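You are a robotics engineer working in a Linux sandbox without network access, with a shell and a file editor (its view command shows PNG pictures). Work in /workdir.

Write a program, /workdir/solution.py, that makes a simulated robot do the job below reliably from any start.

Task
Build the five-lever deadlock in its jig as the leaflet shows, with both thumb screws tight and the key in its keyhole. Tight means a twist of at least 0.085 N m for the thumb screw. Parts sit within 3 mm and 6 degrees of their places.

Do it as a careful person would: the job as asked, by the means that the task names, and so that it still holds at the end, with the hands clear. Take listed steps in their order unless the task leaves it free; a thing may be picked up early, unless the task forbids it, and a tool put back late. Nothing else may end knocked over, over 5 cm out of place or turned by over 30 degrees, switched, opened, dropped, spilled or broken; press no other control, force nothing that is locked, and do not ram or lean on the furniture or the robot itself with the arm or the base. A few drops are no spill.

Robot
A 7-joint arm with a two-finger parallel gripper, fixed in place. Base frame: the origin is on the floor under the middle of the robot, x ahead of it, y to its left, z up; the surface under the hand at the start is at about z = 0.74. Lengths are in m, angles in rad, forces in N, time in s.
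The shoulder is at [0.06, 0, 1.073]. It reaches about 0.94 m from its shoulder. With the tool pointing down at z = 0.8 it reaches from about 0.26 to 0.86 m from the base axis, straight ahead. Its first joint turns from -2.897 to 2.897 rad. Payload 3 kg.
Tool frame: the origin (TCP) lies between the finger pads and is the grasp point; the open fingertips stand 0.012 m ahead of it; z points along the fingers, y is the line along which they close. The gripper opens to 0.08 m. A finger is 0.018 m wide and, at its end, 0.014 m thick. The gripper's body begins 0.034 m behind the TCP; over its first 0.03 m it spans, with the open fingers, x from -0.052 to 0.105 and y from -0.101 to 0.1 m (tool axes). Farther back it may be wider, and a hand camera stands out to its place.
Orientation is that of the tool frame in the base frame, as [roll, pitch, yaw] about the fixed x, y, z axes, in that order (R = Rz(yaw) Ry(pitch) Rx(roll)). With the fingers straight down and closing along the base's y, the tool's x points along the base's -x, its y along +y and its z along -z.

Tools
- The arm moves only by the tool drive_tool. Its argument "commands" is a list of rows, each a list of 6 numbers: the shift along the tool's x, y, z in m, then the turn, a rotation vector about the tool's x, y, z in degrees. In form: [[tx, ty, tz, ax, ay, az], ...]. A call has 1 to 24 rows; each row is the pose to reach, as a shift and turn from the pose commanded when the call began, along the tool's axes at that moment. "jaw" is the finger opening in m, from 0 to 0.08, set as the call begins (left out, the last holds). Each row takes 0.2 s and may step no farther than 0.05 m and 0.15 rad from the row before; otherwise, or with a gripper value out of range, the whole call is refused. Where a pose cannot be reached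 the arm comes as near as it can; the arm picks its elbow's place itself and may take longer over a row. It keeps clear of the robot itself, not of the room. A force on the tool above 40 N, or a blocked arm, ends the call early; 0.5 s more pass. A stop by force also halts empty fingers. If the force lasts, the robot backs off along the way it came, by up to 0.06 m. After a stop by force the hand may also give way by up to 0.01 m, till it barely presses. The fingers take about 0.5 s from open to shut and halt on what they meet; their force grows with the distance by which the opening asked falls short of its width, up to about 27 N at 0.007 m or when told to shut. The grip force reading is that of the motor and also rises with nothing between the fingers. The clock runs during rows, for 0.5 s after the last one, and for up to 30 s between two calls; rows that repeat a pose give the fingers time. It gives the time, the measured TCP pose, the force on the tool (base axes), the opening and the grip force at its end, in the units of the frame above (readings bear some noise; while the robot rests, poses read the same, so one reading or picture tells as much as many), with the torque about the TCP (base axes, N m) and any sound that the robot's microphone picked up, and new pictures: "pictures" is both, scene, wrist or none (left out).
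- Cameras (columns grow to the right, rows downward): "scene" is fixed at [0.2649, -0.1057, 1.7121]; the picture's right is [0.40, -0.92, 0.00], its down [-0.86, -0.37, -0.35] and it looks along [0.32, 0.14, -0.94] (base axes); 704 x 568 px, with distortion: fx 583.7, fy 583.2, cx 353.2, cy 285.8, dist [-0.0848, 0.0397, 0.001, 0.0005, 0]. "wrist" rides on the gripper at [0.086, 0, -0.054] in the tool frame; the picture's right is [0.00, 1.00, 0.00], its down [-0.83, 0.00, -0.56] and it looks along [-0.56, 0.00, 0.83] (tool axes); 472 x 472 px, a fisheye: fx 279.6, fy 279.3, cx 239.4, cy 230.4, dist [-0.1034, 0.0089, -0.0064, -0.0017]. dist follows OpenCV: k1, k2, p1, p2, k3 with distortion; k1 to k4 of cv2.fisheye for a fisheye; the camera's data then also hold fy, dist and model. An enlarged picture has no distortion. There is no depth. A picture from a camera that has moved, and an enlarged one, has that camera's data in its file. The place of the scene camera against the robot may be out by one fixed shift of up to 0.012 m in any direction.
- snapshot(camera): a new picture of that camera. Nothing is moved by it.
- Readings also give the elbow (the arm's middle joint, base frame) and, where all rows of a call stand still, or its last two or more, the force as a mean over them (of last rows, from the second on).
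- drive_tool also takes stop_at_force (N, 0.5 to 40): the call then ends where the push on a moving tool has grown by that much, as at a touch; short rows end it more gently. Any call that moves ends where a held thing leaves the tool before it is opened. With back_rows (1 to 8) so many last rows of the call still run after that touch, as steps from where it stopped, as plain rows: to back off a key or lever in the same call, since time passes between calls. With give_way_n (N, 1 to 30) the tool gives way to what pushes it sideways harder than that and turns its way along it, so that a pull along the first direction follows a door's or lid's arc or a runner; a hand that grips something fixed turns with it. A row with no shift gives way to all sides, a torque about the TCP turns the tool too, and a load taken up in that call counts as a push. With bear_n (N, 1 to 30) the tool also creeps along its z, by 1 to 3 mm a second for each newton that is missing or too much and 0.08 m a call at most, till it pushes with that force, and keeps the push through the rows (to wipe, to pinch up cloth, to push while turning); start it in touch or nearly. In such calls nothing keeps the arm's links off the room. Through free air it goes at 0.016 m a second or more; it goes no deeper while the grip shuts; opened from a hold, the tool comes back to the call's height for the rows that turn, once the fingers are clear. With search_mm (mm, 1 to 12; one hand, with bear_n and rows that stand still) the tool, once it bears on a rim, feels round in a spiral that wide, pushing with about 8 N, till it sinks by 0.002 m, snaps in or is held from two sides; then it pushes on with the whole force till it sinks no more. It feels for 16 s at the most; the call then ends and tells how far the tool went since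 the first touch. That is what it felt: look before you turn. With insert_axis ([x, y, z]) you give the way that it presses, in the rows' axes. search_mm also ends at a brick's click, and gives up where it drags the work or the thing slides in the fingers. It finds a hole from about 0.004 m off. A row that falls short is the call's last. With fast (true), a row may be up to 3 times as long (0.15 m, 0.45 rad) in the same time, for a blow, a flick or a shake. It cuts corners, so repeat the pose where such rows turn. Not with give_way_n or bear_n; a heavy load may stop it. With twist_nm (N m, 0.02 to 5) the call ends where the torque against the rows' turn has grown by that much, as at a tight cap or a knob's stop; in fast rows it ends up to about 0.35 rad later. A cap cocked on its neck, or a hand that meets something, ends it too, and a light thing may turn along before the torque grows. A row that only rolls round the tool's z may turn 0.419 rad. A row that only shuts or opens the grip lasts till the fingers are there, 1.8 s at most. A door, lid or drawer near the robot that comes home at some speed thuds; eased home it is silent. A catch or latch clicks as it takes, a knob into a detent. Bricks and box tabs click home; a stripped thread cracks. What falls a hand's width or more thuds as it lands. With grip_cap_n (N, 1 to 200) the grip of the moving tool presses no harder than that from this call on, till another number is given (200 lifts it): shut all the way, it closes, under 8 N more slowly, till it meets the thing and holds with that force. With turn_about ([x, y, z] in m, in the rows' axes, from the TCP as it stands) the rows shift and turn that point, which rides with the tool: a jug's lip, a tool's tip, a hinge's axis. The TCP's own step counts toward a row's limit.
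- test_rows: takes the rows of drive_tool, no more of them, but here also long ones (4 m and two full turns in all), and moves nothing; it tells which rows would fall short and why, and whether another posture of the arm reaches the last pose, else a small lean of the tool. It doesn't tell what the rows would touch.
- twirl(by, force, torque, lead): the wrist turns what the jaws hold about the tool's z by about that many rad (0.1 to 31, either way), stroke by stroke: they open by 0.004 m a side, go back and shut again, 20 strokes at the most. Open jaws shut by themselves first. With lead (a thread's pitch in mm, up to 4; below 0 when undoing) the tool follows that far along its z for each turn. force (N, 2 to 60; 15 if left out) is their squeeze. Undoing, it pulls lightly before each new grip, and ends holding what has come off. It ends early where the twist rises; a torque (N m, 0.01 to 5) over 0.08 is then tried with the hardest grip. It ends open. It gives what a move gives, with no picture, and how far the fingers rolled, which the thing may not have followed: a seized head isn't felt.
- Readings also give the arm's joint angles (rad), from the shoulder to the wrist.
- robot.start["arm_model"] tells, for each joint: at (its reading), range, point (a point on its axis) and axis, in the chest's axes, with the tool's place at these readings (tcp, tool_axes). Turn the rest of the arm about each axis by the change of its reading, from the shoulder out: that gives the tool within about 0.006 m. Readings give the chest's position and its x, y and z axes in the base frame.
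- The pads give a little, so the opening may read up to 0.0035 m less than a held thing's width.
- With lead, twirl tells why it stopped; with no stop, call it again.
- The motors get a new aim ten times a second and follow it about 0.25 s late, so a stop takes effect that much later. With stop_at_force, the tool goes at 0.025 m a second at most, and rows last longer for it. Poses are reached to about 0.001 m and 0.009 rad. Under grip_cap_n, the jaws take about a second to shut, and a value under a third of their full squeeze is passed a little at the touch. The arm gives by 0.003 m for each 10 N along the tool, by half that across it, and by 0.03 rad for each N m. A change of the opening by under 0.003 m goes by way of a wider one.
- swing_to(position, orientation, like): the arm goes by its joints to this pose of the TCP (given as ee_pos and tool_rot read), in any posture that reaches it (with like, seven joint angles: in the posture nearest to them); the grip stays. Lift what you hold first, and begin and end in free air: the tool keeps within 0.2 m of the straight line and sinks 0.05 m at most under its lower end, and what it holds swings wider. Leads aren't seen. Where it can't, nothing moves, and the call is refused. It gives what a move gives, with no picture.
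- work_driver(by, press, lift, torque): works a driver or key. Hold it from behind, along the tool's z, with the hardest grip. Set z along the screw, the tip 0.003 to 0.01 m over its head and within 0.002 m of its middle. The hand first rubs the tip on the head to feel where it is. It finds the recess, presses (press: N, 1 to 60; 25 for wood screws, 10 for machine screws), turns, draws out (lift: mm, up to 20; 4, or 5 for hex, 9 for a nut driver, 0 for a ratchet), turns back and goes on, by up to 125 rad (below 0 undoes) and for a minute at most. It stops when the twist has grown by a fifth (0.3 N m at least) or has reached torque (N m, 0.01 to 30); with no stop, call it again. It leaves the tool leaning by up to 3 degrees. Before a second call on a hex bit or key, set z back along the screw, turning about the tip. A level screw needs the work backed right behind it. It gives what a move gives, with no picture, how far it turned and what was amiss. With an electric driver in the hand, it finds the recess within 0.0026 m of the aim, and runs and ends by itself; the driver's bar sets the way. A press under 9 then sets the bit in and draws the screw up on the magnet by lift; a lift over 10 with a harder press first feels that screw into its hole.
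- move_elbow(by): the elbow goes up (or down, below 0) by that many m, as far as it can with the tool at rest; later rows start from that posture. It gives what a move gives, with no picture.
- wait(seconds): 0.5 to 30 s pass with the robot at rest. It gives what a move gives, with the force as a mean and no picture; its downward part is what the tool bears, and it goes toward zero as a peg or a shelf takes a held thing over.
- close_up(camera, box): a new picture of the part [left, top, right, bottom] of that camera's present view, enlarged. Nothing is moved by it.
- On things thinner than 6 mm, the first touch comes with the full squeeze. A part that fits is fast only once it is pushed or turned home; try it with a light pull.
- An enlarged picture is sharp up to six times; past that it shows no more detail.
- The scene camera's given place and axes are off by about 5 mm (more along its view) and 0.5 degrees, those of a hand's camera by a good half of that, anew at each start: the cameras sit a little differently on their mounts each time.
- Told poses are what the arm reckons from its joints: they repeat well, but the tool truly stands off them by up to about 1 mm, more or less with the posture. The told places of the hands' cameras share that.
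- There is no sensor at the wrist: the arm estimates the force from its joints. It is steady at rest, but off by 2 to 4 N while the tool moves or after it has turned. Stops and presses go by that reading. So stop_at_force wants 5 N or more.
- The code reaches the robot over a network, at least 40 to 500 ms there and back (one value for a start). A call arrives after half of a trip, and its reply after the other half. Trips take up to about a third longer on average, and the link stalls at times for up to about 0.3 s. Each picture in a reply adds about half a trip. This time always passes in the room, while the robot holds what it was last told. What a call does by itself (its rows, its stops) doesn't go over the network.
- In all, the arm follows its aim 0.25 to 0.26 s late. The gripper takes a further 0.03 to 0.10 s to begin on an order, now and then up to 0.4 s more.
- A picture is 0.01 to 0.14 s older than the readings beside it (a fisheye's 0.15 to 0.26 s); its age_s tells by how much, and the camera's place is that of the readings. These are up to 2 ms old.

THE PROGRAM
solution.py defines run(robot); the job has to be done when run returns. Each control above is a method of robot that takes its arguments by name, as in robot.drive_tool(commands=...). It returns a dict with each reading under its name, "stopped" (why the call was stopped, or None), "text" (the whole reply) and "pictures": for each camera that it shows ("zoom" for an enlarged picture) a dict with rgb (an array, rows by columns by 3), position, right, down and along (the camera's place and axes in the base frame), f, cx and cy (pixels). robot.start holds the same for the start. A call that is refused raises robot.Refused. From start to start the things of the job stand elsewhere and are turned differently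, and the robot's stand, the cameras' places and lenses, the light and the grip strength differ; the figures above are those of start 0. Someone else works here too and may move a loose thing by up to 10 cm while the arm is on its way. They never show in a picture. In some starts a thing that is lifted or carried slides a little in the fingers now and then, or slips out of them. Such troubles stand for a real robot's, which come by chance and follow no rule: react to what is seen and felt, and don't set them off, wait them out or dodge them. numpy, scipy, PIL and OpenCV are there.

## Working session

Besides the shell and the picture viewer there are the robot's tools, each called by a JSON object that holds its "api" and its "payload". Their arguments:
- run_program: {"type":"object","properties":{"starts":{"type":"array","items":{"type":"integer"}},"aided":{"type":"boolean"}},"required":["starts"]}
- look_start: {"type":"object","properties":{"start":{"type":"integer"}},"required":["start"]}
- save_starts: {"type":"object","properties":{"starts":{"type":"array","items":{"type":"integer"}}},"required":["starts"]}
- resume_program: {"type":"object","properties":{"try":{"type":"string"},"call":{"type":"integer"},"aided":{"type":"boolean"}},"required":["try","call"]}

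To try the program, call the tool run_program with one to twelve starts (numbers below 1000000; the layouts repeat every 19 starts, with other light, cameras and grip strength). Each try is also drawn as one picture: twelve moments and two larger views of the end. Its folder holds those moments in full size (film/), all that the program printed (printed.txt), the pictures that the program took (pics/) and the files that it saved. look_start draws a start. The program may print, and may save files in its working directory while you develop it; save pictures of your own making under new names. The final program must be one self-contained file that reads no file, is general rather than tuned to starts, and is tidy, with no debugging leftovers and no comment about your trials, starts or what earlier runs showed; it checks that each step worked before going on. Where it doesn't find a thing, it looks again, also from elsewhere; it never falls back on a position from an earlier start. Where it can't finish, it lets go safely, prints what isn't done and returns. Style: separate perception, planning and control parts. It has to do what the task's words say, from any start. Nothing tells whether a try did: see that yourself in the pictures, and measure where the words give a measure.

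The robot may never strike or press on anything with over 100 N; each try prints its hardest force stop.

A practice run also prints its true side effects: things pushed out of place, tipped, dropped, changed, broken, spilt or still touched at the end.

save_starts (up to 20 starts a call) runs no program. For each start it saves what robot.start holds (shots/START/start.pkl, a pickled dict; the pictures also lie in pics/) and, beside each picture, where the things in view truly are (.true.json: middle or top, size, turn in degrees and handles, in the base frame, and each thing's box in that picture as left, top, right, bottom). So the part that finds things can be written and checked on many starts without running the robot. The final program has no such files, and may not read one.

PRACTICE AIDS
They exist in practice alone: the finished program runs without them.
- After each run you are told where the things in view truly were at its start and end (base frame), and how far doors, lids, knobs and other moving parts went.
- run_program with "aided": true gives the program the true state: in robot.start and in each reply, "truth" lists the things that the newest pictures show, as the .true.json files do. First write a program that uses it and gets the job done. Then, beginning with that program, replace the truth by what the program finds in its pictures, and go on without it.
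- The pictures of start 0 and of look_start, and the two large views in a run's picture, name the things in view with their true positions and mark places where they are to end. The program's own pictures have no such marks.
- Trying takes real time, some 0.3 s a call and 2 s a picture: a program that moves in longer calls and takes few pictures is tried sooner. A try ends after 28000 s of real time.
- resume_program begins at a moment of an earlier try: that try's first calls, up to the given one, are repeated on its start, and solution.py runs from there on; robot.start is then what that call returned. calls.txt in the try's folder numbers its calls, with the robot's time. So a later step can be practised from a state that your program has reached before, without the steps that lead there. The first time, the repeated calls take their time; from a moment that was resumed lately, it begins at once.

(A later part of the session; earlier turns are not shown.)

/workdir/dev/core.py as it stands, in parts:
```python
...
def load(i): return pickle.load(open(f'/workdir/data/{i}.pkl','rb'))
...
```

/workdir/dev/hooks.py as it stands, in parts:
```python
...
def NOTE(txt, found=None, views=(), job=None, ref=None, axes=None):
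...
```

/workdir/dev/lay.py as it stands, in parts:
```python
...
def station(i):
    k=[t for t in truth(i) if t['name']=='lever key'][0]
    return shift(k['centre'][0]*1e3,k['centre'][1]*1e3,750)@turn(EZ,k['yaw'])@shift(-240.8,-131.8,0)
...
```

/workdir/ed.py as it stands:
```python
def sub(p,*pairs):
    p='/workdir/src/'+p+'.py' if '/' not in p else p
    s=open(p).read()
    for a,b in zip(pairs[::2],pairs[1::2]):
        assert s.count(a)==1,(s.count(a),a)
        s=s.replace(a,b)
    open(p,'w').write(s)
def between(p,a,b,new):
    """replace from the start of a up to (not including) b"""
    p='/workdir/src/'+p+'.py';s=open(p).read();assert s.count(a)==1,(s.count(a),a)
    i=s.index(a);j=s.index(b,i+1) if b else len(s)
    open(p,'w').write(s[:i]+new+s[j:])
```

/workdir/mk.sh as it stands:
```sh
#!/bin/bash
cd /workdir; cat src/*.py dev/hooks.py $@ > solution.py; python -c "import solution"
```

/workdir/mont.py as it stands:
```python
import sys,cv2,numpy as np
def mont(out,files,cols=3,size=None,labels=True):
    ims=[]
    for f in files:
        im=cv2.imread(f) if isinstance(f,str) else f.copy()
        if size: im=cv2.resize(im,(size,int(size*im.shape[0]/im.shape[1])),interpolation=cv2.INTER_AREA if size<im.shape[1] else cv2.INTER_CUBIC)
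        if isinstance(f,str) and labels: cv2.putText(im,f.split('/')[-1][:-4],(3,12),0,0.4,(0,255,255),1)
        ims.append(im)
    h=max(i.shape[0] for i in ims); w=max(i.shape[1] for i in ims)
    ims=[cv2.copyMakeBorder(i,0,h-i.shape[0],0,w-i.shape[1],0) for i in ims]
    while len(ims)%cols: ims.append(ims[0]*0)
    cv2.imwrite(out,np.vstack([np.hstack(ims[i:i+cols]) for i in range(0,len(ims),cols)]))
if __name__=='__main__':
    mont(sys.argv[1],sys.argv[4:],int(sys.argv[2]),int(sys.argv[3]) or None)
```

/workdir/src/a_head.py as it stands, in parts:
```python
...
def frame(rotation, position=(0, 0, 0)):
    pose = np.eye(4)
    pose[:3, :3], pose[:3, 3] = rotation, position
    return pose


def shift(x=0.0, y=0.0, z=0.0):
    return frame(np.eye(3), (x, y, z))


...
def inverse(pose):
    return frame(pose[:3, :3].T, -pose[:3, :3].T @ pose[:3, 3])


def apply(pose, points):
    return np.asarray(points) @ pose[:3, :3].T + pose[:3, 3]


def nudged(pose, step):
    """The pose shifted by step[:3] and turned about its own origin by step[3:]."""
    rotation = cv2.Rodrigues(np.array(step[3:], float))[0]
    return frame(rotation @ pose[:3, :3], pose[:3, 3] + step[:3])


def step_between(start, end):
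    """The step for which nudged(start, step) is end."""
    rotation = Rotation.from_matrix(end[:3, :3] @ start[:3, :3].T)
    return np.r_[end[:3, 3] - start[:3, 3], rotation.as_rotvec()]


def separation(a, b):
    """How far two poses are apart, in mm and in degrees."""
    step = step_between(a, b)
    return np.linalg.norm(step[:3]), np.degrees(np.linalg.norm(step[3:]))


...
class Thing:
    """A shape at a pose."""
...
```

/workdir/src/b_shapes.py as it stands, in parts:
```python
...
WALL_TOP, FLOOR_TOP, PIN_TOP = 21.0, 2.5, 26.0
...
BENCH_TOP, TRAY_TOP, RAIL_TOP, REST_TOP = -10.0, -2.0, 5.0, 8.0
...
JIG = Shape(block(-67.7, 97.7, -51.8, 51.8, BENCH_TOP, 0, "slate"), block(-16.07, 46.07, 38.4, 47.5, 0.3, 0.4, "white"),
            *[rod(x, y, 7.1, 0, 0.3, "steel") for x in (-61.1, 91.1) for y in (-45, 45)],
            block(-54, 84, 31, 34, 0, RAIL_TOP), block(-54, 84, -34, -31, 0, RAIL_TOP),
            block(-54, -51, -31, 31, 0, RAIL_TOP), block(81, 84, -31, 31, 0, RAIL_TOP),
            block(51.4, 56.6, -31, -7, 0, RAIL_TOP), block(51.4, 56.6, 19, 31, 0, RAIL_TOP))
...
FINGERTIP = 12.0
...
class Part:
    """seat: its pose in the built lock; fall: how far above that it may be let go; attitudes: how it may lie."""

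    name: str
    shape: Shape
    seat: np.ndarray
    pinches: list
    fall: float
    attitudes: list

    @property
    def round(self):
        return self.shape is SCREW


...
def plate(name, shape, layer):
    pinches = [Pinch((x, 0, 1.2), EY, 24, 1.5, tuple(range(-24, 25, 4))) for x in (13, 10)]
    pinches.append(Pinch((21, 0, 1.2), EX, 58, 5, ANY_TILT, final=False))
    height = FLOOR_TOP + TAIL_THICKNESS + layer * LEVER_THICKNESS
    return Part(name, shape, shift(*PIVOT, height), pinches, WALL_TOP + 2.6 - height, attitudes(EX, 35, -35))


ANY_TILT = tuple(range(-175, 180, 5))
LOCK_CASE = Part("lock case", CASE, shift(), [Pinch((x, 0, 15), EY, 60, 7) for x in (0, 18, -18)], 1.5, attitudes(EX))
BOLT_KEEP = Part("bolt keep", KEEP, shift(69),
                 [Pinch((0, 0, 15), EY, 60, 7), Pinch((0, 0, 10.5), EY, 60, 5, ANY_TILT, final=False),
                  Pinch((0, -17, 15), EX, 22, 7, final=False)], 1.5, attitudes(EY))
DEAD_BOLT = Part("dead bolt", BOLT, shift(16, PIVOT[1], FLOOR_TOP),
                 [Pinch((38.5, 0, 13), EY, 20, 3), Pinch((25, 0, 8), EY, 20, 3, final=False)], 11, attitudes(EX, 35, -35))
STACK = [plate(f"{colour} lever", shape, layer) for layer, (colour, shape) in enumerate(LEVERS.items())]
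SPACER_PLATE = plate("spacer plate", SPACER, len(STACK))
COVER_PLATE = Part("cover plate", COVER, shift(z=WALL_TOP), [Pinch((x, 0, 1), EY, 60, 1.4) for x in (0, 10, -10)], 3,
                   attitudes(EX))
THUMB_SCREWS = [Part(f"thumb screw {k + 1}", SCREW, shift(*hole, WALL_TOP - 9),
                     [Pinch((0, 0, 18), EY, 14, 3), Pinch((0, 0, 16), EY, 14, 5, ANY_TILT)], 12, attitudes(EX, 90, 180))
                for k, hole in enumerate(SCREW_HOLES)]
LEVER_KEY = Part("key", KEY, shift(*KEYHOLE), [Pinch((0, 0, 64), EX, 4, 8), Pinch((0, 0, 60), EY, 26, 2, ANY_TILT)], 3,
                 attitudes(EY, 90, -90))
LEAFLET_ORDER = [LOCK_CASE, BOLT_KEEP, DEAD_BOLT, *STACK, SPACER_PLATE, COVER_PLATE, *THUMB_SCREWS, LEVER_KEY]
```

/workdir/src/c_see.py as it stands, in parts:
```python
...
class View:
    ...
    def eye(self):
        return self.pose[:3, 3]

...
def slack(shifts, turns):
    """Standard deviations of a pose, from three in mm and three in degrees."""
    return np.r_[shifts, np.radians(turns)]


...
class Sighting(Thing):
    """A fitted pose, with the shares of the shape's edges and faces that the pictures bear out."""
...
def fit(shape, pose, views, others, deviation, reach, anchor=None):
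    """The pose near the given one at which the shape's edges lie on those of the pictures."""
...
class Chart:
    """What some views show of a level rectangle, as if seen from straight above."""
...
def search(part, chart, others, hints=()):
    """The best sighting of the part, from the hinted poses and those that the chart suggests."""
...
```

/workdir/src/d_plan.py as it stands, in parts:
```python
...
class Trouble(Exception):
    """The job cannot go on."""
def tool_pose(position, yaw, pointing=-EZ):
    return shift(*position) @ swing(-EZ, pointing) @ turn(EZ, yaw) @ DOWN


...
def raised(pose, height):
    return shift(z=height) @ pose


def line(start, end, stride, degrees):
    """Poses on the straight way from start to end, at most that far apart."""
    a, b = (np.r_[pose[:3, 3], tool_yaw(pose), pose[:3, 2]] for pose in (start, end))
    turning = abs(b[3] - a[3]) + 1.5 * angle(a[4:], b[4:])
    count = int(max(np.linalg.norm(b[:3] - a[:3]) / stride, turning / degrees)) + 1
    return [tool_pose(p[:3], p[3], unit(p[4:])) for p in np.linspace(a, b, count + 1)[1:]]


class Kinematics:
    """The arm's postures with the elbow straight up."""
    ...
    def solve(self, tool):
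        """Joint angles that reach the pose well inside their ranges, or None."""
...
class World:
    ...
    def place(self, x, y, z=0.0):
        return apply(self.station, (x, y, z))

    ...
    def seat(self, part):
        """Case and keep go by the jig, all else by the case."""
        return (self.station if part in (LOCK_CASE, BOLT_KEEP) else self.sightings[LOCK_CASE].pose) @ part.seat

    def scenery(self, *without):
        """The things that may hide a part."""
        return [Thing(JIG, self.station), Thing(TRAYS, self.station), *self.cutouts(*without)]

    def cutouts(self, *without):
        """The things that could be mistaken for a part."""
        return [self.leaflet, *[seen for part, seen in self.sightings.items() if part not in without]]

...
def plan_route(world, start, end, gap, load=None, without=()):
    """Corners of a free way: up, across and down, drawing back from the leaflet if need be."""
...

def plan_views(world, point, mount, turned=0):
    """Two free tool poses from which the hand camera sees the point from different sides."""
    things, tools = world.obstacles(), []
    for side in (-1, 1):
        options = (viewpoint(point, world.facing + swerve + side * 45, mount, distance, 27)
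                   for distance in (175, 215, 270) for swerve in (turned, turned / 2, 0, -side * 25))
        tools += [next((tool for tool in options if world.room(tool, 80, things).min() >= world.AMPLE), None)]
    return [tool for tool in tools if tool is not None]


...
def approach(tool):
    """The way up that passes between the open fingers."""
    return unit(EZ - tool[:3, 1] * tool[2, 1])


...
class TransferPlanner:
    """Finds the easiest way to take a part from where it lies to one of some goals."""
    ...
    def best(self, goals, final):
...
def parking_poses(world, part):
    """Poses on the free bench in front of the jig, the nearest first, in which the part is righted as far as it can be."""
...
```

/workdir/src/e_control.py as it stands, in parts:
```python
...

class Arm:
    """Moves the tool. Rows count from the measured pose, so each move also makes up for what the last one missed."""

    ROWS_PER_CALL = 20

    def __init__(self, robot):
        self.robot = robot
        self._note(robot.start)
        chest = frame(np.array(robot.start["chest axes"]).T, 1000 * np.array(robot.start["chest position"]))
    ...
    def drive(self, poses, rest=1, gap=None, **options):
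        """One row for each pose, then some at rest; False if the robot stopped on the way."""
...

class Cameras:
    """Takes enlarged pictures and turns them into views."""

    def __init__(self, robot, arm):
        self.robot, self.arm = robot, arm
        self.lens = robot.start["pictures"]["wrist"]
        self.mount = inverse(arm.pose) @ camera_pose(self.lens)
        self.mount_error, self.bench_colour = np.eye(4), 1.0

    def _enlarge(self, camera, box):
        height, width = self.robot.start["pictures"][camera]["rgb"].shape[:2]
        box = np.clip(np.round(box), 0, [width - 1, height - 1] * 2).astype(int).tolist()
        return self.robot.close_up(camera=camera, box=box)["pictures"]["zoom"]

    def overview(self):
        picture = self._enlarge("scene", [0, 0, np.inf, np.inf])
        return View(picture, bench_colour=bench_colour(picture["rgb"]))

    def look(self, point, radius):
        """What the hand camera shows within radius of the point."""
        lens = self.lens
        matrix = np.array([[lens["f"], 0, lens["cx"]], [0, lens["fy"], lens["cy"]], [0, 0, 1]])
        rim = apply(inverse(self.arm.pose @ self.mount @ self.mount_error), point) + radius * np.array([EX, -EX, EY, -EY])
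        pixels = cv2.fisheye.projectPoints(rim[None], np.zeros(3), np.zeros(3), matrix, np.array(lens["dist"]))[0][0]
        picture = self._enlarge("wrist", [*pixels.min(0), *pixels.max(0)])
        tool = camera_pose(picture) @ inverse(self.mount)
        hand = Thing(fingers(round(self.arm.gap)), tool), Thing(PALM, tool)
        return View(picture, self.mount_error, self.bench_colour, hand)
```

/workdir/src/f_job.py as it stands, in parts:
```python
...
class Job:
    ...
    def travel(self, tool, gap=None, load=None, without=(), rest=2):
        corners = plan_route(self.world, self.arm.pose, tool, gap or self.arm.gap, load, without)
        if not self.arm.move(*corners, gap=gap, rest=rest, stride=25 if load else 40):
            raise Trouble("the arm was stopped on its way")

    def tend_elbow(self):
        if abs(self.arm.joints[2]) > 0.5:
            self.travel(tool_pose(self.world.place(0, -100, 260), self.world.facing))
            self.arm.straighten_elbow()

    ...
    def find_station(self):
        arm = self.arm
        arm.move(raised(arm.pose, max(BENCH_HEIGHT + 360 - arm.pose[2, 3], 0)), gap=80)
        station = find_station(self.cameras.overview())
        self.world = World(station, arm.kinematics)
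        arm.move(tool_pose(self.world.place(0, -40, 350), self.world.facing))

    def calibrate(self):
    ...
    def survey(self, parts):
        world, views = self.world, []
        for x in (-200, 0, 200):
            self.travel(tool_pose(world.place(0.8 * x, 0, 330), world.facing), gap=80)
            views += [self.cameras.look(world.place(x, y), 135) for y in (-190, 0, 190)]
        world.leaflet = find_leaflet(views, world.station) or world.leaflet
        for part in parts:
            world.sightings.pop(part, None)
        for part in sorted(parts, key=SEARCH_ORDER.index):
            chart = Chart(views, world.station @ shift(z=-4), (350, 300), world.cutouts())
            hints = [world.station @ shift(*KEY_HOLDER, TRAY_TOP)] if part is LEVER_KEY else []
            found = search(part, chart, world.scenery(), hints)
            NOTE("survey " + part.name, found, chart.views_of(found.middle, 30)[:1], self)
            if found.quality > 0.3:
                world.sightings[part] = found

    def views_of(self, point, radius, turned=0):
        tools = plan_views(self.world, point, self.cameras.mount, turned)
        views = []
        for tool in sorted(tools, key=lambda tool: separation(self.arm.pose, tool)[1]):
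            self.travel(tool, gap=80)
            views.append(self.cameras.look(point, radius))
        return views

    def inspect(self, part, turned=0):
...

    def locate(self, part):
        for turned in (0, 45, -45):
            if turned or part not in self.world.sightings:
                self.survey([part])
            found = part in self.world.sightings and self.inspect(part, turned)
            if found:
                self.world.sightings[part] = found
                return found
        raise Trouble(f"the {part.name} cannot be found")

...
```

```bash
cd /workdir/dev; cat > q.py <<'E'
from core import *
st,L=pickle.load(open(glob.glob('../runs/010*/log.pkl')[0],'rb'))
P=lambda r:frame(Rotation.from_euler("xyz", r["tool_rot"]).as_matrix(), 1000 * np.array(r["ee_pos"]))
cmd=P(st);last=cmd;q=np.array(st['joint angles'])
np.set_printoptions(precision=1)
for k,(n,kw,r) in enumerate(L):
    if n=='drive_tool':
        row=np.array(kw['commands'][-1]);new=cmd@nudged(np.eye(4),np.r_[row[:3]*1e3,np.radians(row[3:])]);m=P(r)
        S=lambda a,b:step_between(a,b)*[1,1,1,1e3,1e3,1e3]
        if 32<=k<=50 or 66<k<78 or 127<k<140: print(k+1,len(kw['commands']),'cmd',S(cmd,new),'off',S(new,m),'dq',np.round((r['joint angles']-q)*1e3).astype(int))
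        cmd=new;last=m;q=np.array(r['joint angles'])
print(L[-1][2]['text'])
E
python q.py | tr -s ' '
```

```text
33 19 cmd [ -10.3 8. -54.7 -127.7 -101.9 1733.2] off [-0.6 0.7 0.5 3.5 5. -1.6] dq [ -101 166 27 31 -646 -251 -1196]
34 4 cmd [ 3.2 -2.5 -28.3 -3.2 -3.2 5. ] off [-0.4 -0.1 -0. -2.6 3.8 1.6] dq [ 97 84 -124 -49 -140 -42 106]
35 3 cmd [ 0.8 0.2 -11.4 6.1 1.2 -3.2] off [-1.3 0.3 0.5 3.4 -1.1 5.2] dq [ 13 38 -25 -21 -71 -24 60]
36 2 cmd [ 0.8 -0.5 -0.5 -6. 4.9 -3.6] off [-0.4 0.5 -0. 5.4 0.6 0. ] dq [ -9 5 11 -5 19 13 -11]
37 2 cmd [-0.8 -0.2 0.5 -2. -1.6 5.2] off [-0.3 -0.1 0.5 -0.6 -0.6 3.3] dq [ 9 -7 -7 2 -12 2 4]
38 2 cmd [-0.1 0.5 -0.6 6.1 1.2 -3.3] off [-0.9 0.6 0. 1.4 1. -1.9] dq [-6 4 5 0 10 -3 0]
39 3 cmd [0. 0. 0. 0. 0. 0.] off [-0.9 0.7 0. -0.2 2.2 -1.9] dq [2 0 0 0 0 1 0]
40 6 cmd [-1.8 0.9 25.3 -0.4 -2.8 5.2] off [-0.6 -0. 0.1 4.1 -1.5 1.7] dq [-70 -75 82 47 94 25 -91]
42 12 cmd [ 96.2 -161.7 8.7 -47.8 139.4 611.5] off [-0.2 0.1 0. 2.2 -2.1 2.8] dq [ -518 190 263 -295 226 352 -1204]
44 2 cmd [-0.1 -0. -3.5 0.7 0.5 -2. ] off [-0.1 0.5 0. 1.5 -2.6 4.8] dq [ 7 7 -8 -2 -7 -5 5]
45 2 cmd [-0.1 -0.3 0. 0.7 0.5 -2. ] off [ 0. 0.8 0.1 0.8 -3.2 6.7] dq [0 0 0 0 0 0 2]
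46 2 cmd [-0.1 -0.3 -0.1 0.7 0.5 -2. ] off [ 0.1 1.1 0.6 0. -3.7 -0.3] dq [ 0 -2 0 0 1 0 7]
47 2 cmd [-0.1 -0.3 -0.5 0.7 0.5 7. ] off [-0.5 -0. 0.4 -0.7 -4.3 1.7] dq [ -2 2 0 2 -1 0 -11]
48 5 cmd [ 0.5 1.2 -27.8 0.7 0.5 -2. ] off [ 0.6 1. 3.3 8.7 -1.9 5.6] dq [ 39 61 -49 -28 -39 -31 21]
49 2 cmd [-0.9 -1.1 -2.9 -9.3 -2.4 -3.9] off [1.5 2. 6.1 6. 1.8 7.6] dq [10 -3 -7 -2 -7 3 12]
50 2 cmd [-0.9 -1. -2.8 2.7 -3.7 -1.9] off [2.4 3.1 8.9 3.3 5.4 9.5] dq [ 2 0 -2 0 -1 -1 2]
51 2 cmd [-0.9 -1. -2.7 2.7 -3.7 -1.9] off [ 3.3 4. 11.4 2.5 -0.1 11.5] dq [ 0 0 -3 4 -6 -11 4]
69 12 cmd [ 111.2 -52.2 15.4 -2.5 -2. -927.5] off [-0.6 0.3 0.5 3.6 -0.5 6.1] dq [ 138 148 -164 -375 221 209 682]
71 2 cmd [ 0.7 0. -2.4 -24.9 1.1 -3.6] off [-0.1 0.7 0.3 -2.5 -1.4 2.6] dq [ 38 6 -35 -4 -36 -7 49]
72 2 cmd [-0.5 -0.4 0.1 6.1 1. 3.4] off [-0.3 0.3 0.1 0.4 0.7 -0.8] dq [ -8 0 9 -1 10 5 -12]
73 2 cmd [ 0.2 0.3 0.2 -2.9 -2.2 3.5] off [-0.4 0. -0.2 3.4 2.9 -4.3] dq [0 0 0 0 0 0 0]
74 2 cmd [ 0.2 0.3 0.3 -2.9 -2.2 3.5] off [ 0.5 0.6 0.3 -2.7 2. 1.3] dq [ 6 -2 -7 1 -10 -3 4]
75 5 cmd [ -0.9 -0.5 -28.6 6.1 0.8 -5.6] off [ 1.5 0.6 5.8 -5.9 -2.9 -2.1] dq [ 6 59 -6 -14 5 -47 5]
76 2 cmd [-1.1 -0. -5.4 3.1 5. 3.3] off [ 2.8 1. 10.4 -7.9 -10. 1.7] dq [-2 2 2 0 0 -4 -7]
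77 2 cmd [-1.3 -0.4 -4.6 2.1 7. -3.7] off [ 4. 2.3 13.5 -5. -13. 7.3] dq [-4 5 4 -5 3 4 -7]
78 2 cmd [-1.3 -1.3 -3.1 -3. 3.1 -5.6] off [ 5.2 4.1 14.7 -6.1 -18. 7.9] dq [ 7 4 -6 2 -1 -7 10]
129 6 cmd [-0.3 0.1 24.7 2. 2.4 6.2] off [ 0.2 0.6 0.2 -2.1 -2.7 2.6] dq [-16 -55 21 30 28 21 -38]
131 14 cmd [-13.6 239.5 0.3 52.9 5.3 -6.8] off [-0.6 0.8 0. 3. 0. 6.4] dq [279 -89 126 154 72 87 339]
133 2 cmd [ 0.2 -0.2 -3.5 -4.4 -7.1 -5.2] off [-0.4 0.8 0.3 -1.6 3.4 1.8] dq [ 11 7 -9 -6 -13 0 21]
134 2 cmd [-0.2 0. -0.3 4.7 -3.4 4.6] off [-0.2 0.6 0.6 -1.5 -1.9 -2.2] dq [ -2 -2 -2 6 -5 -12 5]
135 2 cmd [-0.1 0.1 -0.3 -0.2 5.3 4. ] off [-0.1 0.5 0.9 -4.2 1.4 2.2] dq [ 0 2 2 -4 2 8 -12]
136 2 cmd [-0.1 0.1 -0.3 2.7 -3.3 -4.4] off [ 0.6 0.4 1.1 0.1 -1.1 1.3] dq [-4 0 2 2 5 -8 1]
137 2 cmd [-0.6 0. -3.3 -4.2 2.5 0.9] off [ 1.2 0.6 4.1 5.2 -6.5 -0.7] dq [ 0 1 -2 2 -3 -6 4]
138 2 cmd [-0.7 -0.2 -3. -5.2 5.4 2. ] off [ 1.8 1.1 5.8 -2.5 -3.1 -3.3] dq [11 4 -3 -9 -6 18 7]
139 2 cmd [-0.5 -0.5 -1.8 7.7 -3.4 2.6] off [ 2.3 1.5 7.2 1.8 -3.6 4.3] dq [ -9 0 3 5 4 -16 -14]
140 2 cmd [-0.5 -0.4 -1.4 -4.3 0.6 -7.5] off [ 2.6 1.6 8.4 9. -5.2 5.1] dq [-2 0 0 0 3 0 3]
time: 354.5
ee_pos: [0.6027, -0.0349, 0.8035]
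tool_rot: [-3.126, 0.049, -1.573]
contact_force: [0.4, 0.1, 2.2]
wrist_torque: [-0.06, 0.04, -0.13]
finger_gap: 0.0
grip_force: 32.9
joint angles: [-0.538, 0.508, 0.428, 2.229, -0.346, 0.461, -1.415]
elbow: [0.266, -0.0829, 1.3129]
joints allow a turn about the tool's z of: [4.363, -2.618]
chest position: [0.0001, 0.0002, 1.073]
chest axes: [[1.0, 0.0002, 0.0], [-0.0002, 1.0, -0.0001], [0.0, 0.0001, 1.0]]
stopped in row 11: the held thing left the tool; the commanded pose is now the measured one
```

```bash
cd /workdir; cat > dev/x1.py <<'E'


def _run(robot):
    job=Job(robot);job.find_station();arm=job.arm;w=job.world
    rng=np.random.default_rng(1)
    cmd=[Arm(robot).pose]
    for n,kw,r in _LOG:
        if n=='drive_tool':
            row=np.array(kw['commands'][-1]);cmd[0]=cmd[0]@nudged(np.eye(4),np.r_[row[:3]*1e3,np.radians(row[3:])])
    def go(poses,rest):
        arm.pose=cmd[0];arm.drive(poses,rest=rest);cmd[0]=poses[-1]
        return step_between(cmd[0],arm.pose)*[1,1,1,1e3,1e3,1e3]
    T0=tool_pose(w.place(0,0,120),w.facing+90)
    go(line(cmd[0],T0,35,7),1)
    def spiral(T,a,n,per,rot=0):
        return [nudged(T,np.r_[np.cos(2*np.pi*k/per),np.sin(2*np.pi*k/per),0,rot*np.sin(2*np.pi*k/per),rot*np.cos(2*np.pi*k/per),rot*np.cos(2*np.pi*k/per)]*a*(1-k/n)) for k in range(n+1)]
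    pats={'none':lambda T:[T],'s2_12_4':lambda T:spiral(T,2,12,4),'s1.5_16_4':lambda T:spiral(T,1.5,16,4),'s1.5_16_4r':lambda T:spiral(T,1.5,16,4,.008),'s3_12_3':lambda T:spiral(T,3,12,3),'s2_12_3r':lambda T:spiral(T,2,12,3,.008)}
    res={k:[] for k in [*pats,'steps','steps.6']}
    for rep in range(14):
        for k in res:
            T=nudged(T0,np.r_[rng.normal(size=3)*10,0,0,rng.normal()*.1])
            A=nudged(T,np.r_[rng.normal(size=2)*30,20,0,0,rng.normal()*.2])
            if k in pats:
                go(line(cmd[0],A,35,7)+line(A,raised(T,20),35,7)+line(raised(T,20),T,8,7),0)
                a=go(pats[k](T),1);b=go([raised(T,-3)],1)
            else:
                e=go(line(cmd[0],A,35,7)+line(A,raised(T,20),35,7)+line(raised(T,20),raised(T,9),8,7),1);off=np.zeros(3)
                for h in (6,3,0,-3):
                    a=e;off=off-(1 if k=='steps' else .6)*e[:3];e=go([shift(*off)@raised(T,h)],1);e[:3]+=off
                b=e
            res[k].append([a,b])
    np.set_printoptions(precision=2)
    for k,v in res.items():
        v=np.array(v);print(k,'mean',v[:,0,:3].mean(0),v[:,1,:3].mean(0),'sd',v[:,0].std(0),v[:,1].std(0))
E
./mk.sh dev/x1.py
```

```text
(no output)
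```

{"api": "run_program", "payload": {"starts": [3,8], "aided": true}}

```text
start 3: the program ran to its end; ended at 728 s after 396 calls; force stops 0; side effects: none; picture: runs/011_start3/film.png
truly, at the start (base frame, m): lock case middle [0.512, 0.144, 0.76], turned -125.0 degrees; bolt keep middle [0.495, -0.034, 0.75], turned -37.0 degrees; dead bolt middle [0.626, 0.161, 0.757], turned 62.0 degrees; red lever middle [0.628, -0.249, 0.759], turned -90.0 degrees; white lever middle [0.568, -0.174, 0.759], turned -89.0 degrees; blue lever middle [0.69, -0.249, 0.759], turned -90.0 degrees; black lever middle [0.566, -0.249, 0.759], turned -90.0 degrees; green lever middle [0.622, -0.167, 0.759], turned -87.0 degrees; spacer plate middle [0.688, -0.173, 0.759], turned -90.0 degrees; cover plate middle [0.708, 0.166, 0.759], turned -90.0 degrees; lever key middle [0.736, -0.257, 0.784], turned -90.0 degrees; thumb screw middle [0.485, 0.05, 0.75], turned -50.0 degrees; thumb screw middle [0.646, 0.077, 0.758], turned 77.0 degrees; contact rotor middle [0.426, -0.408, 0.757], turned -90.0 degrees; detent ring middle [0.426, -0.352, 0.752], turned -90.0 degrees; switch base middle [0.419, -0.468, 0.76], turned -78.0 degrees
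truly, at the end (base frame, m): lock case middle [0.512, 0.144, 0.76], turned -125.0 degrees; bolt keep middle [0.495, -0.034, 0.75], turned -37.0 degrees; dead bolt middle [0.626, 0.161, 0.757], turned 62.0 degrees; red lever middle [0.628, -0.249, 0.759], turned -90.0 degrees; white lever middle [0.568, -0.174, 0.759], turned -89.0 degrees; blue lever middle [0.69, -0.249, 0.759], turned -90.0 degrees; black lever middle [0.566, -0.249, 0.759], turned -90.0 degrees; green lever middle [0.622, -0.167, 0.759], turned -87.0 degrees; spacer plate middle [0.688, -0.173, 0.759], turned -90.0 degrees; cover plate middle [0.708, 0.166, 0.759], turned -90.0 degrees; lever key middle [0.736, -0.257, 0.784], turned -90.0 degrees; thumb screw middle [0.485, 0.05, 0.75], turned -50.0 degrees; thumb screw middle [0.646, 0.077, 0.758], turned 77.0 degrees; deadlock leaflet middle [0.893, -0.103, 0.873], turned -93.0 degrees; rivet middle [0.576, 0.295, 0.765], turned -90.0 degrees; rivet middle [0.624, 0.295, 0.765], turned -90.0 degrees
none mean [-0.46  0.01  0.02] [-0.44  0.04 -0.06] sd [0.14 0.17 0.33 1.46 2.05 1.48] [0.17 0.23 0.28 1.57 1.67 1.74]
s2_12_4 mean [-0.44  0.15 -0.05] [-0.43  0.18 -0.11] sd [0.25 0.23 0.26 1.93 2.26 1.7 ] [0.22 0.23 0.26 1.95 2.39 1.72]
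s1.5_16_4 mean [-0.39  0.05 -0.09] [-0.39  0.12 -0.2 ] sd [0.24 0.33 0.23 2.59 2.44 2.39] [0.31 0.3  0.28 2.57 2.63 2.54]
s1.5_16_4r mean [-0.41  0.08 -0.15] [-0.4  -0.   -0.16] sd [0.23 0.27 0.25 2.09 2.35 1.55] [0.28 0.3  0.33 2.34 2.4  1.72]
s3_12_3 mean [-0.45  0.12 -0.14] [-0.4   0.13 -0.11] sd [0.31 0.35 0.34 2.58 1.68 1.89] [0.33 0.33 0.34 2.76 1.92 1.88]
s2_12_3r mean [-0.42  0.07 -0.08] [-0.37  0.06 -0.14] sd [0.27 0.27 0.33 1.91 1.72 2.  ] [0.26 0.27 0.2  1.99 1.71 2.  ]
steps mean [ 0.12 -0.06 -0.1 ] [ 0.09 -0.02  0.08] sd [0.41 0.45 0.26 2.68 1.68 2.66] [0.3  0.43 0.34 2.44 1.17 2.66]
steps.6 mean [-0.15  0.01 -0.01] [ 0.05 -0.16 -0.06] sd [0.38 0.26 0.31 1.69 2.02 2.25] [0.25 0.35 0.36 1.74 1.68 2.01]
sim 728 s, cpu 2 s, 396 calls

start 8: the program ran to its end; ended at 715 s after 396 calls; force stops 0; side effects: none; picture: runs/011_start8/film.png
truly, at the start (base frame, m): lock case middle [0.183, 0.599, 0.753], turned -91.0 degrees; bolt keep middle [0.282, 0.5, 0.75], turned -150.0 degrees; dead bolt middle [0.436, 0.765, 0.753], turned 177.0 degrees; red lever middle [0.549, 0.48, 0.759], turned -45.0 degrees; white lever middle [0.447, 0.493, 0.759], turned -45.0 degrees; blue lever middle [0.593, 0.524, 0.759], turned -45.0 degrees; black lever middle [0.503, 0.435, 0.759], turned -46.0 degrees; green lever middle [0.496, 0.534, 0.759], turned -45.0 degrees; spacer plate middle [0.549, 0.595, 0.749], turned -47.0 degrees; cover plate middle [0.311, 0.821, 0.759], turned -46.0 degrees; lever key middle [0.631, 0.551, 0.784], turned -45.0 degrees; thumb screw middle [0.414, 0.632, 0.757], turned 135.0 degrees; thumb screw middle [0.463, 0.653, 0.75], turned -18.0 degrees; detent ring middle [0.479, 0.265, 0.752], turned -45.0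 degrees; contact rotor middle [0.519, 0.225, 0.757], turned -45.0 degrees; face cap middle [0.537, 0.306, 0.753], turned -45.0 degrees
truly, at the end (base frame, m): lock case middle [0.183, 0.599, 0.753], turned -91.0 degrees; bolt keep middle [0.282, 0.5, 0.75], turned -150.0 degrees; dead bolt middle [0.436, 0.765, 0.753], turned 177.0 degrees; red lever middle [0.549, 0.48, 0.759], turned -45.0 degrees; white lever middle [0.447, 0.493, 0.759], turned -45.0 degrees; blue lever middle [0.593, 0.524, 0.759], turned -45.0 degrees; black lever middle [0.503, 0.435, 0.759], turned -46.0 degrees; green lever middle [0.496, 0.534, 0.759], turned -45.0 degrees; spacer plate middle [0.549, 0.595, 0.749], turned -47.0 degrees; cover plate middle [0.311, 0.821, 0.759], turned -46.0 degrees; lever key middle [0.631, 0.551, 0.784], turned -45.0 degrees; thumb screw middle [0.414, 0.632, 0.757], turned 135.0 degrees; thumb screw middle [0.463, 0.653, 0.75], turned -18.0 degrees; rivet middle [0.128, 0.828, 0.765], turned -45.0 degrees; rivet middle [0.162, 0.862, 0.765], turned -45.0 degrees; deadlock leaflet middle [0.559, 0.873, 0.873], turned -42.0 degrees
none mean [-0.23 -0.83  0.12] [-0.27 -0.79 -0.03] sd [0.27 0.37 0.25 1.26 1.95 1.99] [0.28 0.42 0.27 1.2  1.98 1.99]
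s2_12_4 mean [-0.28 -0.84 -0.07] [-0.23 -0.7  -0.01] sd [0.35 0.5  0.26 2.16 2.03 1.57] [0.31 0.48 0.25 2.16 2.03 1.57]
s1.5_16_4 mean [-0.23 -0.81 -0.07] [-0.25 -0.79 -0.15] sd [0.23 0.48 0.24 1.87 2.26 1.95] [0.24 0.4  0.36 1.75 2.2  1.98]
s1.5_16_4r mean [-0.39 -0.93 -0.04] [-0.39 -0.96  0.05] sd [0.29 0.39 0.27 2.67 2.42 2.66] [0.29 0.4  0.29 2.6  2.57 2.6 ]
s3_12_3 mean [-0.35 -0.75 -0.04] [-0.35 -0.76 -0.23] sd [0.26 0.44 0.18 2.23 2.5  2.17] [0.25 0.38 0.27 2.23 2.5  2.17]
s2_12_3r mean [-0.21 -0.79 -0.03] [-0.25 -0.82 -0.1 ] sd [0.3  0.38 0.17 3.03 1.57 2.01] [0.25 0.35 0.24 3.03 1.57 2.17]
steps mean [0.15 0.   0.07] [-0.15 -0.03 -0.09] sd [0.32 0.33 0.32 2.07 2.24 1.93] [0.49 0.36 0.42 2.14 2.29 1.98]
steps.6 mean [-0.03  0.01 -0.06] [-0.18 -0.03 -0.02] sd [0.23 0.18 0.34 2.14 2.07 1.86] [0.29 0.22 0.32 2.14 2.07 1.86]
sim 715 s, cpu 2 s, 396 calls
```

```bash
cd /workdir && python - <<'E'
from ed import *
between('e_control','class Arm:','class Cameras','''class Mishap(Exception):
    """Something went amiss that a fresh look and a new try may put right."""


class Arm:
    """Moves the tool. pose is where it was measured, aim where the last command should bring it in free air."""

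    ROWS_PER_CALL = 20
    LEARNING = np.array([0.5, 0.5, 0.5, 0.2, 0.2, 0.2])    # the share of a miss that the next move makes up for
    TOUCH = 1.3                                            # a larger miss than this means that the tool is held up

    def __init__(self, robot):
        self.robot = robot
        self._note(robot.start)
        chest = frame(np.array(robot.start["chest axes"]).T, 1000 * np.array(robot.start["chest position"]))
        self.kinematics = Kinematics(robot.start["arm_model"], chest, self.pose)

    def _note(self, reply, aim=None):
        self.pose = frame(Rotation.from_euler("xyz", reply["tool_rot"]).as_matrix(), 1000 * np.array(reply["ee_pos"]))
        self.force, self.torque = np.array(reply["contact_force"]), np.array(reply["wrist_torque"])
        self.gap, self.joints = 1000 * reply["finger_gap"], np.array(reply["joint angles"])
        self.aim = self.pose if aim is None or reply["stopped"] else aim
        miss = step_between(self.aim, self.pose)
        self.held_up = miss[2] > self.TOUCH
        if not self.held_up:
            self.aim = nudged(self.aim, self.LEARNING * miss)
        return reply

    def drive(self, poses, rest=1, gap=None, **options):
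        """One row for each pose, then some at rest."""
        poses = [*poses, *[poses[-1]] * rest]
        if gap is not None:
            options["jaw"] = float(np.clip(gap, 0, 80)) / 1000
        for first in range(0, len(poses), self.ROWS_PER_CALL):
            batch = poses[first:first + self.ROWS_PER_CALL]
            steps = [step_between(np.eye(4), inverse(self.aim) @ pose) for pose in batch]
            rows = [[*(step[:3] / 1000).tolist(), *np.degrees(step[3:]).tolist()] for step in steps]
            stopped = self._note(self.robot.drive_tool(commands=rows, **options), batch[-1])["stopped"]
            if stopped:
                raise Mishap(stopped)

    def move(self, *corners, stride=35.0, **options):
        self.drive([pose for a, b in zip((self.aim, *corners), corners) for pose in line(a, b, stride, 7.5)], **options)

    def ease_to(self, target, stride=3.0):
        """Goes there step by step; False if something holds the tool up on the way."""
        for pose in line(self.aim, target, stride, 5):
            self.drive([pose])
            if self.held_up:
                return False
        return True

    def settle(self, target, tolerance=0.35):
        """Makes up for what friction has left undone of a move."""
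        for _ in range(5):
            if separation(self.pose, target)[0] < tolerance or not self.ease_to(target):
                break

    def set_gap(self, gap, **options):
        self.drive([self.aim], rest=2, gap=gap, **options)

    def straighten_elbow(self):
        joints = self.kinematics.solve(self.aim)
        angles = Rotation.from_matrix(self.aim[:3, :3]).as_euler("xyz")
        self._note(self.robot.swing_to(position=(self.aim[:3, 3] / 1000).tolist(), orientation=angles.tolist(),
                                       like=joints.tolist()))

    def twirl(self, **options):
        return self._note(self.robot.twirl(**options))


''')
sub('b_shapes','''"""seat: its pose in the built lock; fall: how far above that it may be let go; attitudes: how it may lie."""
''','''"""A part of the lock; attitudes are the ways it may lie about.

    seat is its pose in the built lock. It meets its guides by entry above that, and may be let go by fall above it.
    """
''','''    fall: float
''','''    entry: float
    fall: float
''','pinches, WALL_TOP + 2.6','pinches, PIN_TOP - height, WALL_TOP + 2.6',
'-18)], 1.5,','-18)], RAIL_TOP, 1.5,','final=False)], 1.5,','final=False)], RAIL_TOP, 1.5,','final=False)], 11,','final=False)], PIN_TOP - FLOOR_TOP, 11,',
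'-10)], 3,','-10)], PIN_TOP - WALL_TOP, 3,','ANY_TILT)], 12,','ANY_TILT)], 11, 12,','ANY_TILT)], 3,','ANY_TILT)], WALL_TOP + 2, 3,')
sub('f_job','''        corners = plan_route(self.world, self.arm.pose, tool, gap or self.arm.gap, load, without)
        if not self.arm.move(*corners, gap=gap, rest=rest, stride=25 if load else 40):
            raise Trouble("the arm was stopped on its way")
''','''        corners = plan_route(self.world, self.arm.aim, tool, gap or self.arm.gap, load, without)
        self.arm.move(*corners, gap=gap, rest=rest, stride=25 if load else 40)
''')
between('f_job','    def locate(self','\n\nSEARCH_ORDER','''    def look_around(self, part):
        """Searches within a hand's span of where the part was last seen."""
        world = self.world
        middle = np.r_[world.sightings.pop(part).middle[:2], world.station[2, 3] - 4]
        chart = Chart(self.views_of(middle, part.shape.radius + 105, distance=290), shift(*middle),
                      [part.shape.radius + 115] * 2, world.cutouts())
        found = search(part, chart, world.scenery())
        NOTE("around " + part.name, found, chart.views, self)
        if found.quality > 0.3:
            world.sightings[part] = found

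    def locate(self, part):
        for widening, turned in enumerate((0, 30, -30, 60)):
            if widening == 1 and part in self.world.sightings:
                self.look_around(part)
            elif widening:
                self.survey([other for other in LEAFLET_ORDER if other not in self.world.built])
            found = part in self.world.sightings and self.inspect(part, turned)
            if found:
                self.world.sightings[part] = found
                return found
        raise Trouble(f"the {part.name} cannot be found")

    def look_in_hand(self, part, held, radius):
        """A view of the held part, and the part as it sits in the tool frame."""
        view = self.cameras.look(apply(self.arm.pose, held.middle), radius)
        tool = view.hand[0].pose
        found = fit(part.shape, tool @ held.pose, [view], self.world.scenery(part), slack((2, 0.7, 1.5), (0.5, 4, 0.5)), 4,
                    tool @ shift(z=FINGERTIP - 2))
        NOTE("in hand " + part.name, found, [view], self, tool @ held.pose, tool)
        if found.edges < 0.35:
            raise Mishap(f"the {part.name} does not sit in the fingers as it should")
        return view, Thing(part.shape, inverse(tool) @ found.pose)

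    # ---- handling

    def pick(self, transfer):
        arm, part = self.arm, transfer.part
        tool = transfer.source @ transfer.grip
        up = approach(tool)
        self.travel(shift(*30 * up) @ tool, gap=transfer.opening)
        seen = self.world.sightings[part]
        view = self.cameras.look(seen.middle, part.shape.radius + 8)
        now = fit(part.shape, seen.pose, [view], self.world.scenery(part), slack((2, 2, 0.5), (0.5, 0.5, 2)), 4)
        NOTE("hover " + part.name, now, [view], self, seen.pose, tool)
        if now.edges < 0.35 or np.linalg.norm(now.middle - seen.middle) > 3:
            raise Mishap(f"the {part.name} is no longer where it was")
        arm.move(shift(*20 * up) @ tool, rest=0)
        if not arm.ease_to(tool, 5) and separation(arm.pose, tool)[0] > 2:
            raise Mishap(f"the fingers cannot get at the {part.name}")
        arm.settle(tool, 0.6)
        held = inverse(arm.pose) @ transfer.source
        arm.set_gap(0)
        NOTE("gripped", None, [], self, tool)
        if abs(arm.gap - transfer.pinch.width + 0.7) > 2.5:
            raise Mishap(f"the fingers have missed the {part.name}")
        arm.move(shift(*25 * up) @ tool, stride=8, rest=2)
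        return self.look_in_hand(part, Thing(part.shape, held), part.shape.radius + 8)[1]

    def line_up(self, part, goal, held):
        """The tool pose that seats the part, from one picture of the part and of what it goes into."""
        world = self.world
        view, held = self.look_in_hand(part, held, part.shape.radius + 8)
        base = Thing(JIG, world.station) if part in (LOCK_CASE, BOLT_KEEP) else world.sightings[
            COVER_PLATE if COVER_PLATE in world.built else LOCK_CASE]
        view = self.cameras.look(base.middle, base.shape.radius + 5)
        others = [thing for thing in world.cutouts(part) if thing is not base]
        others.append(Thing(part.shape, view.hand[0].pose @ held.pose))
        seen = fit(base.shape, base.pose, [view], others, slack((1.5, 1.5, 0.7), (0.1, 0.1, 0.4)), 3)
        NOTE("base", seen, [view], self, base.pose, view.hand[0].pose)
        return seen.pose @ inverse(base.pose) @ goal @ inverse(held.pose), held

    def let_go(self, transfer):
        self.arm.set_gap(transfer.release_gap)
        self.world.sightings[transfer.part] = Sighting(transfer.part.shape, transfer.goal)
        self.arm.move(shift(*25 * approach(self.arm.aim)) @ self.arm.aim, stride=10, rest=0)

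    def set_aside(self, transfer):
        held = self.pick(transfer)
        tool = raised(transfer.goal, transfer.fall) @ inverse(held.pose)
        self.travel(raised(tool, 8), load=held, without=[transfer.part])
        self.arm.ease_to(raised(tool, -0.5))
        self.let_go(transfer)

    def insert(self, transfer):
        arm, part = self.arm, transfer.part
        held = self.pick(transfer)
        self.travel(raised(transfer.goal, part.entry + 8) @ inverse(held.pose), load=held, without=[part])
        tool, held = self.line_up(part, transfer.goal, held)
        arm.ease_to(raised(tool, part.entry + 1))
        arm.settle(raised(tool, part.entry + 1))
        NOTE("above", None, [], self, tool)
        arm.ease_to(raised(tool, transfer.fall), 2.5)
        NOTE(f"down {transfer.fall:.1f} {arm.held_up}", None, [], self, tool)
        self.look_in_hand(part, held, part.shape.radius + 8)
        if part.round:
            for k in range(4):
                reply = arm.twirl(by=31, force=20, torque=0.13, lead=0.8)
                NOTE("twirl " + reply["text"][reply["text"].index("chest axes") + 70:], None, [], self, tool)
                if reply["stopped"]:
                    break
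        self.let_go(transfer)

    def plan(self, part):
        world = self.world
        transfer = TransferPlanner(world, part).best([world.seat(part)], True)
        if transfer and not transfer.blockers:
            return self.insert, transfer
        for _ in range(3):
            mover = transfer.blockers[0] if transfer else part
            if mover is not part:
                self.locate(mover)
            transfer = TransferPlanner(world, mover).best(parking_poses(world, mover), False)
            if not transfer:
                break
            if not transfer.blockers:
                return self.set_aside, transfer
        raise Trouble(f"the hand cannot get at the {mover.name}")

    def mount(self, part):
        world = self.world
        for _ in range(6):
            try:
                self.tend_elbow()
                seen = self.locate(part)
                if np.linalg.norm(seen.middle - apply(world.seat(part), part.shape.middle)) < 14:
                    NOTE("seat " + part.name, seen, [], self, world.seat(part), world.station)
                    world.built.append(part)
                    return
                action, transfer = self.plan(part)
                action(transfer)
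            except Mishap as mishap:
                NOTE(f"MISHAP {mishap}")
                if self.arm.gap < 1 and "left the tool" in str(mishap):
                    world.sightings[part] = Sighting(part.shape, raised(self.arm.pose @ inverse(transfer.grip), -45))
                self.arm.set_gap(self.arm.gap + 6)
                self.arm.move(raised(self.arm.aim, 30), stride=10)
        raise Trouble(f"the {part.name} will not go in")

    def build(self):
        self.find_station()
        self.calibrate()
        self.survey(LEAFLET_ORDER)
        for part in LEAFLET_ORDER:
            self.mount(part)
''')
sub('f_job','''    def views_of(self, point, radius, turned=0):
        tools = plan_views(self.world, point, self.cameras.mount, turned)''','''    def views_of(self, point, radius, turned=0, distance=175):
        tools = plan_views(self.world, point, self.cameras.mount, turned, distance)''')
sub('d_plan','def plan_views(world, point, mount, turned=0):','def plan_views(world, point, mount, turned, distance):',
'mount, distance, 27)\n                   for distance in (175, 215, 270)','mount, distance + back, 27)\n                   for back in (0, 40, 100)')
E
./mk.sh
```

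```text
(no output)
```

{"api": "run_program", "payload": {"starts": [3]}}

```text
start 3: the program ran to its end; ended at 420 s after 284 calls; force stops 0; side effects: none; picture: runs/012_start3/film.png
truly, at the start (base frame, m): lock case middle [0.512, 0.144, 0.76], turned -125.0 degrees; bolt keep middle [0.495, -0.034, 0.75], turned -37.0 degrees; dead bolt middle [0.626, 0.161, 0.757], turned 62.0 degrees; red lever middle [0.628, -0.249, 0.759], turned -90.0 degrees; white lever middle [0.568, -0.174, 0.759], turned -89.0 degrees; blue lever middle [0.69, -0.249, 0.759], turned -90.0 degrees; black lever middle [0.566, -0.249, 0.759], turned -90.0 degrees; green lever middle [0.622, -0.167, 0.759], turned -87.0 degrees; spacer plate middle [0.688, -0.173, 0.759], turned -90.0 degrees; cover plate middle [0.708, 0.166, 0.759], turned -90.0 degrees; lever key middle [0.736, -0.257, 0.784], turned -90.0 degrees; thumb screw middle [0.485, 0.05, 0.75], turned -50.0 degrees; thumb screw middle [0.646, 0.077, 0.758], turned 77.0 degrees; contact rotor middle [0.426, -0.408, 0.757], turned -90.0 degrees; detent ring middle [0.426, -0.352, 0.752], turned -90.0 degrees; switch base middle [0.419, -0.468, 0.76], turned -78.0 degrees
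truly, at the end (base frame, m): lock case middle [0.605, -0.018, 0.763], turned -90.0 degrees; bolt keep middle [0.605, -0.085, 0.76], turned -90.0 degrees; dead bolt middle [0.612, -0.031, 0.761], turned -90.0 degrees; red lever middle [0.613, -0.013, 0.757], turned -91.0 degrees; white lever middle [0.614, -0.013, 0.759], turned -89.0 degrees; blue lever middle [0.612, -0.013, 0.761], turned -94.0 degrees; black lever middle [0.603, -0.081, 0.772], turned -98.0 degrees; green lever middle [0.622, -0.167, 0.759], turned -87.0 degrees; spacer plate middle [0.688, -0.173, 0.759], turned -90.0 degrees; cover plate middle [0.708, 0.166, 0.759], turned -90.0 degrees; lever key middle [0.736, -0.257, 0.784], turned -90.0 degrees; thumb screw middle [0.485, 0.05, 0.75], turned -50.0 degrees; thumb screw middle [0.646, 0.077, 0.758], turned 77.0 degrees; deadlock leaflet middle [0.893, -0.103, 0.873], turned -93.0 degrees; face cap middle [0.496, -0.364, 0.753], turned -90.0 degrees; detent ring middle [0.426, -0.352, 0.752], turned -90.0 degrees
Traceback (most recent call last):
  File "solution.py", line 1614, in run
    try: _run(r)
         ~~~~^^^
  File "solution.py", line 1564, in run
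    Job(robot).build()
    ~~~~~~~~~~~~~~~~^^
  File "solution.py", line 1556, in build
    self.mount(part)
    ~~~~~~~~~~^^^^^^
  File "solution.py", line 1536, in mount
    seen = self.locate(part)
  File "solution.py", line 1433, in locate
    raise Trouble(f"the {part.name} cannot be found")
<run_path>.Trouble: the black lever cannot be found

sim 419 s, cpu 61 s, 284 calls
```

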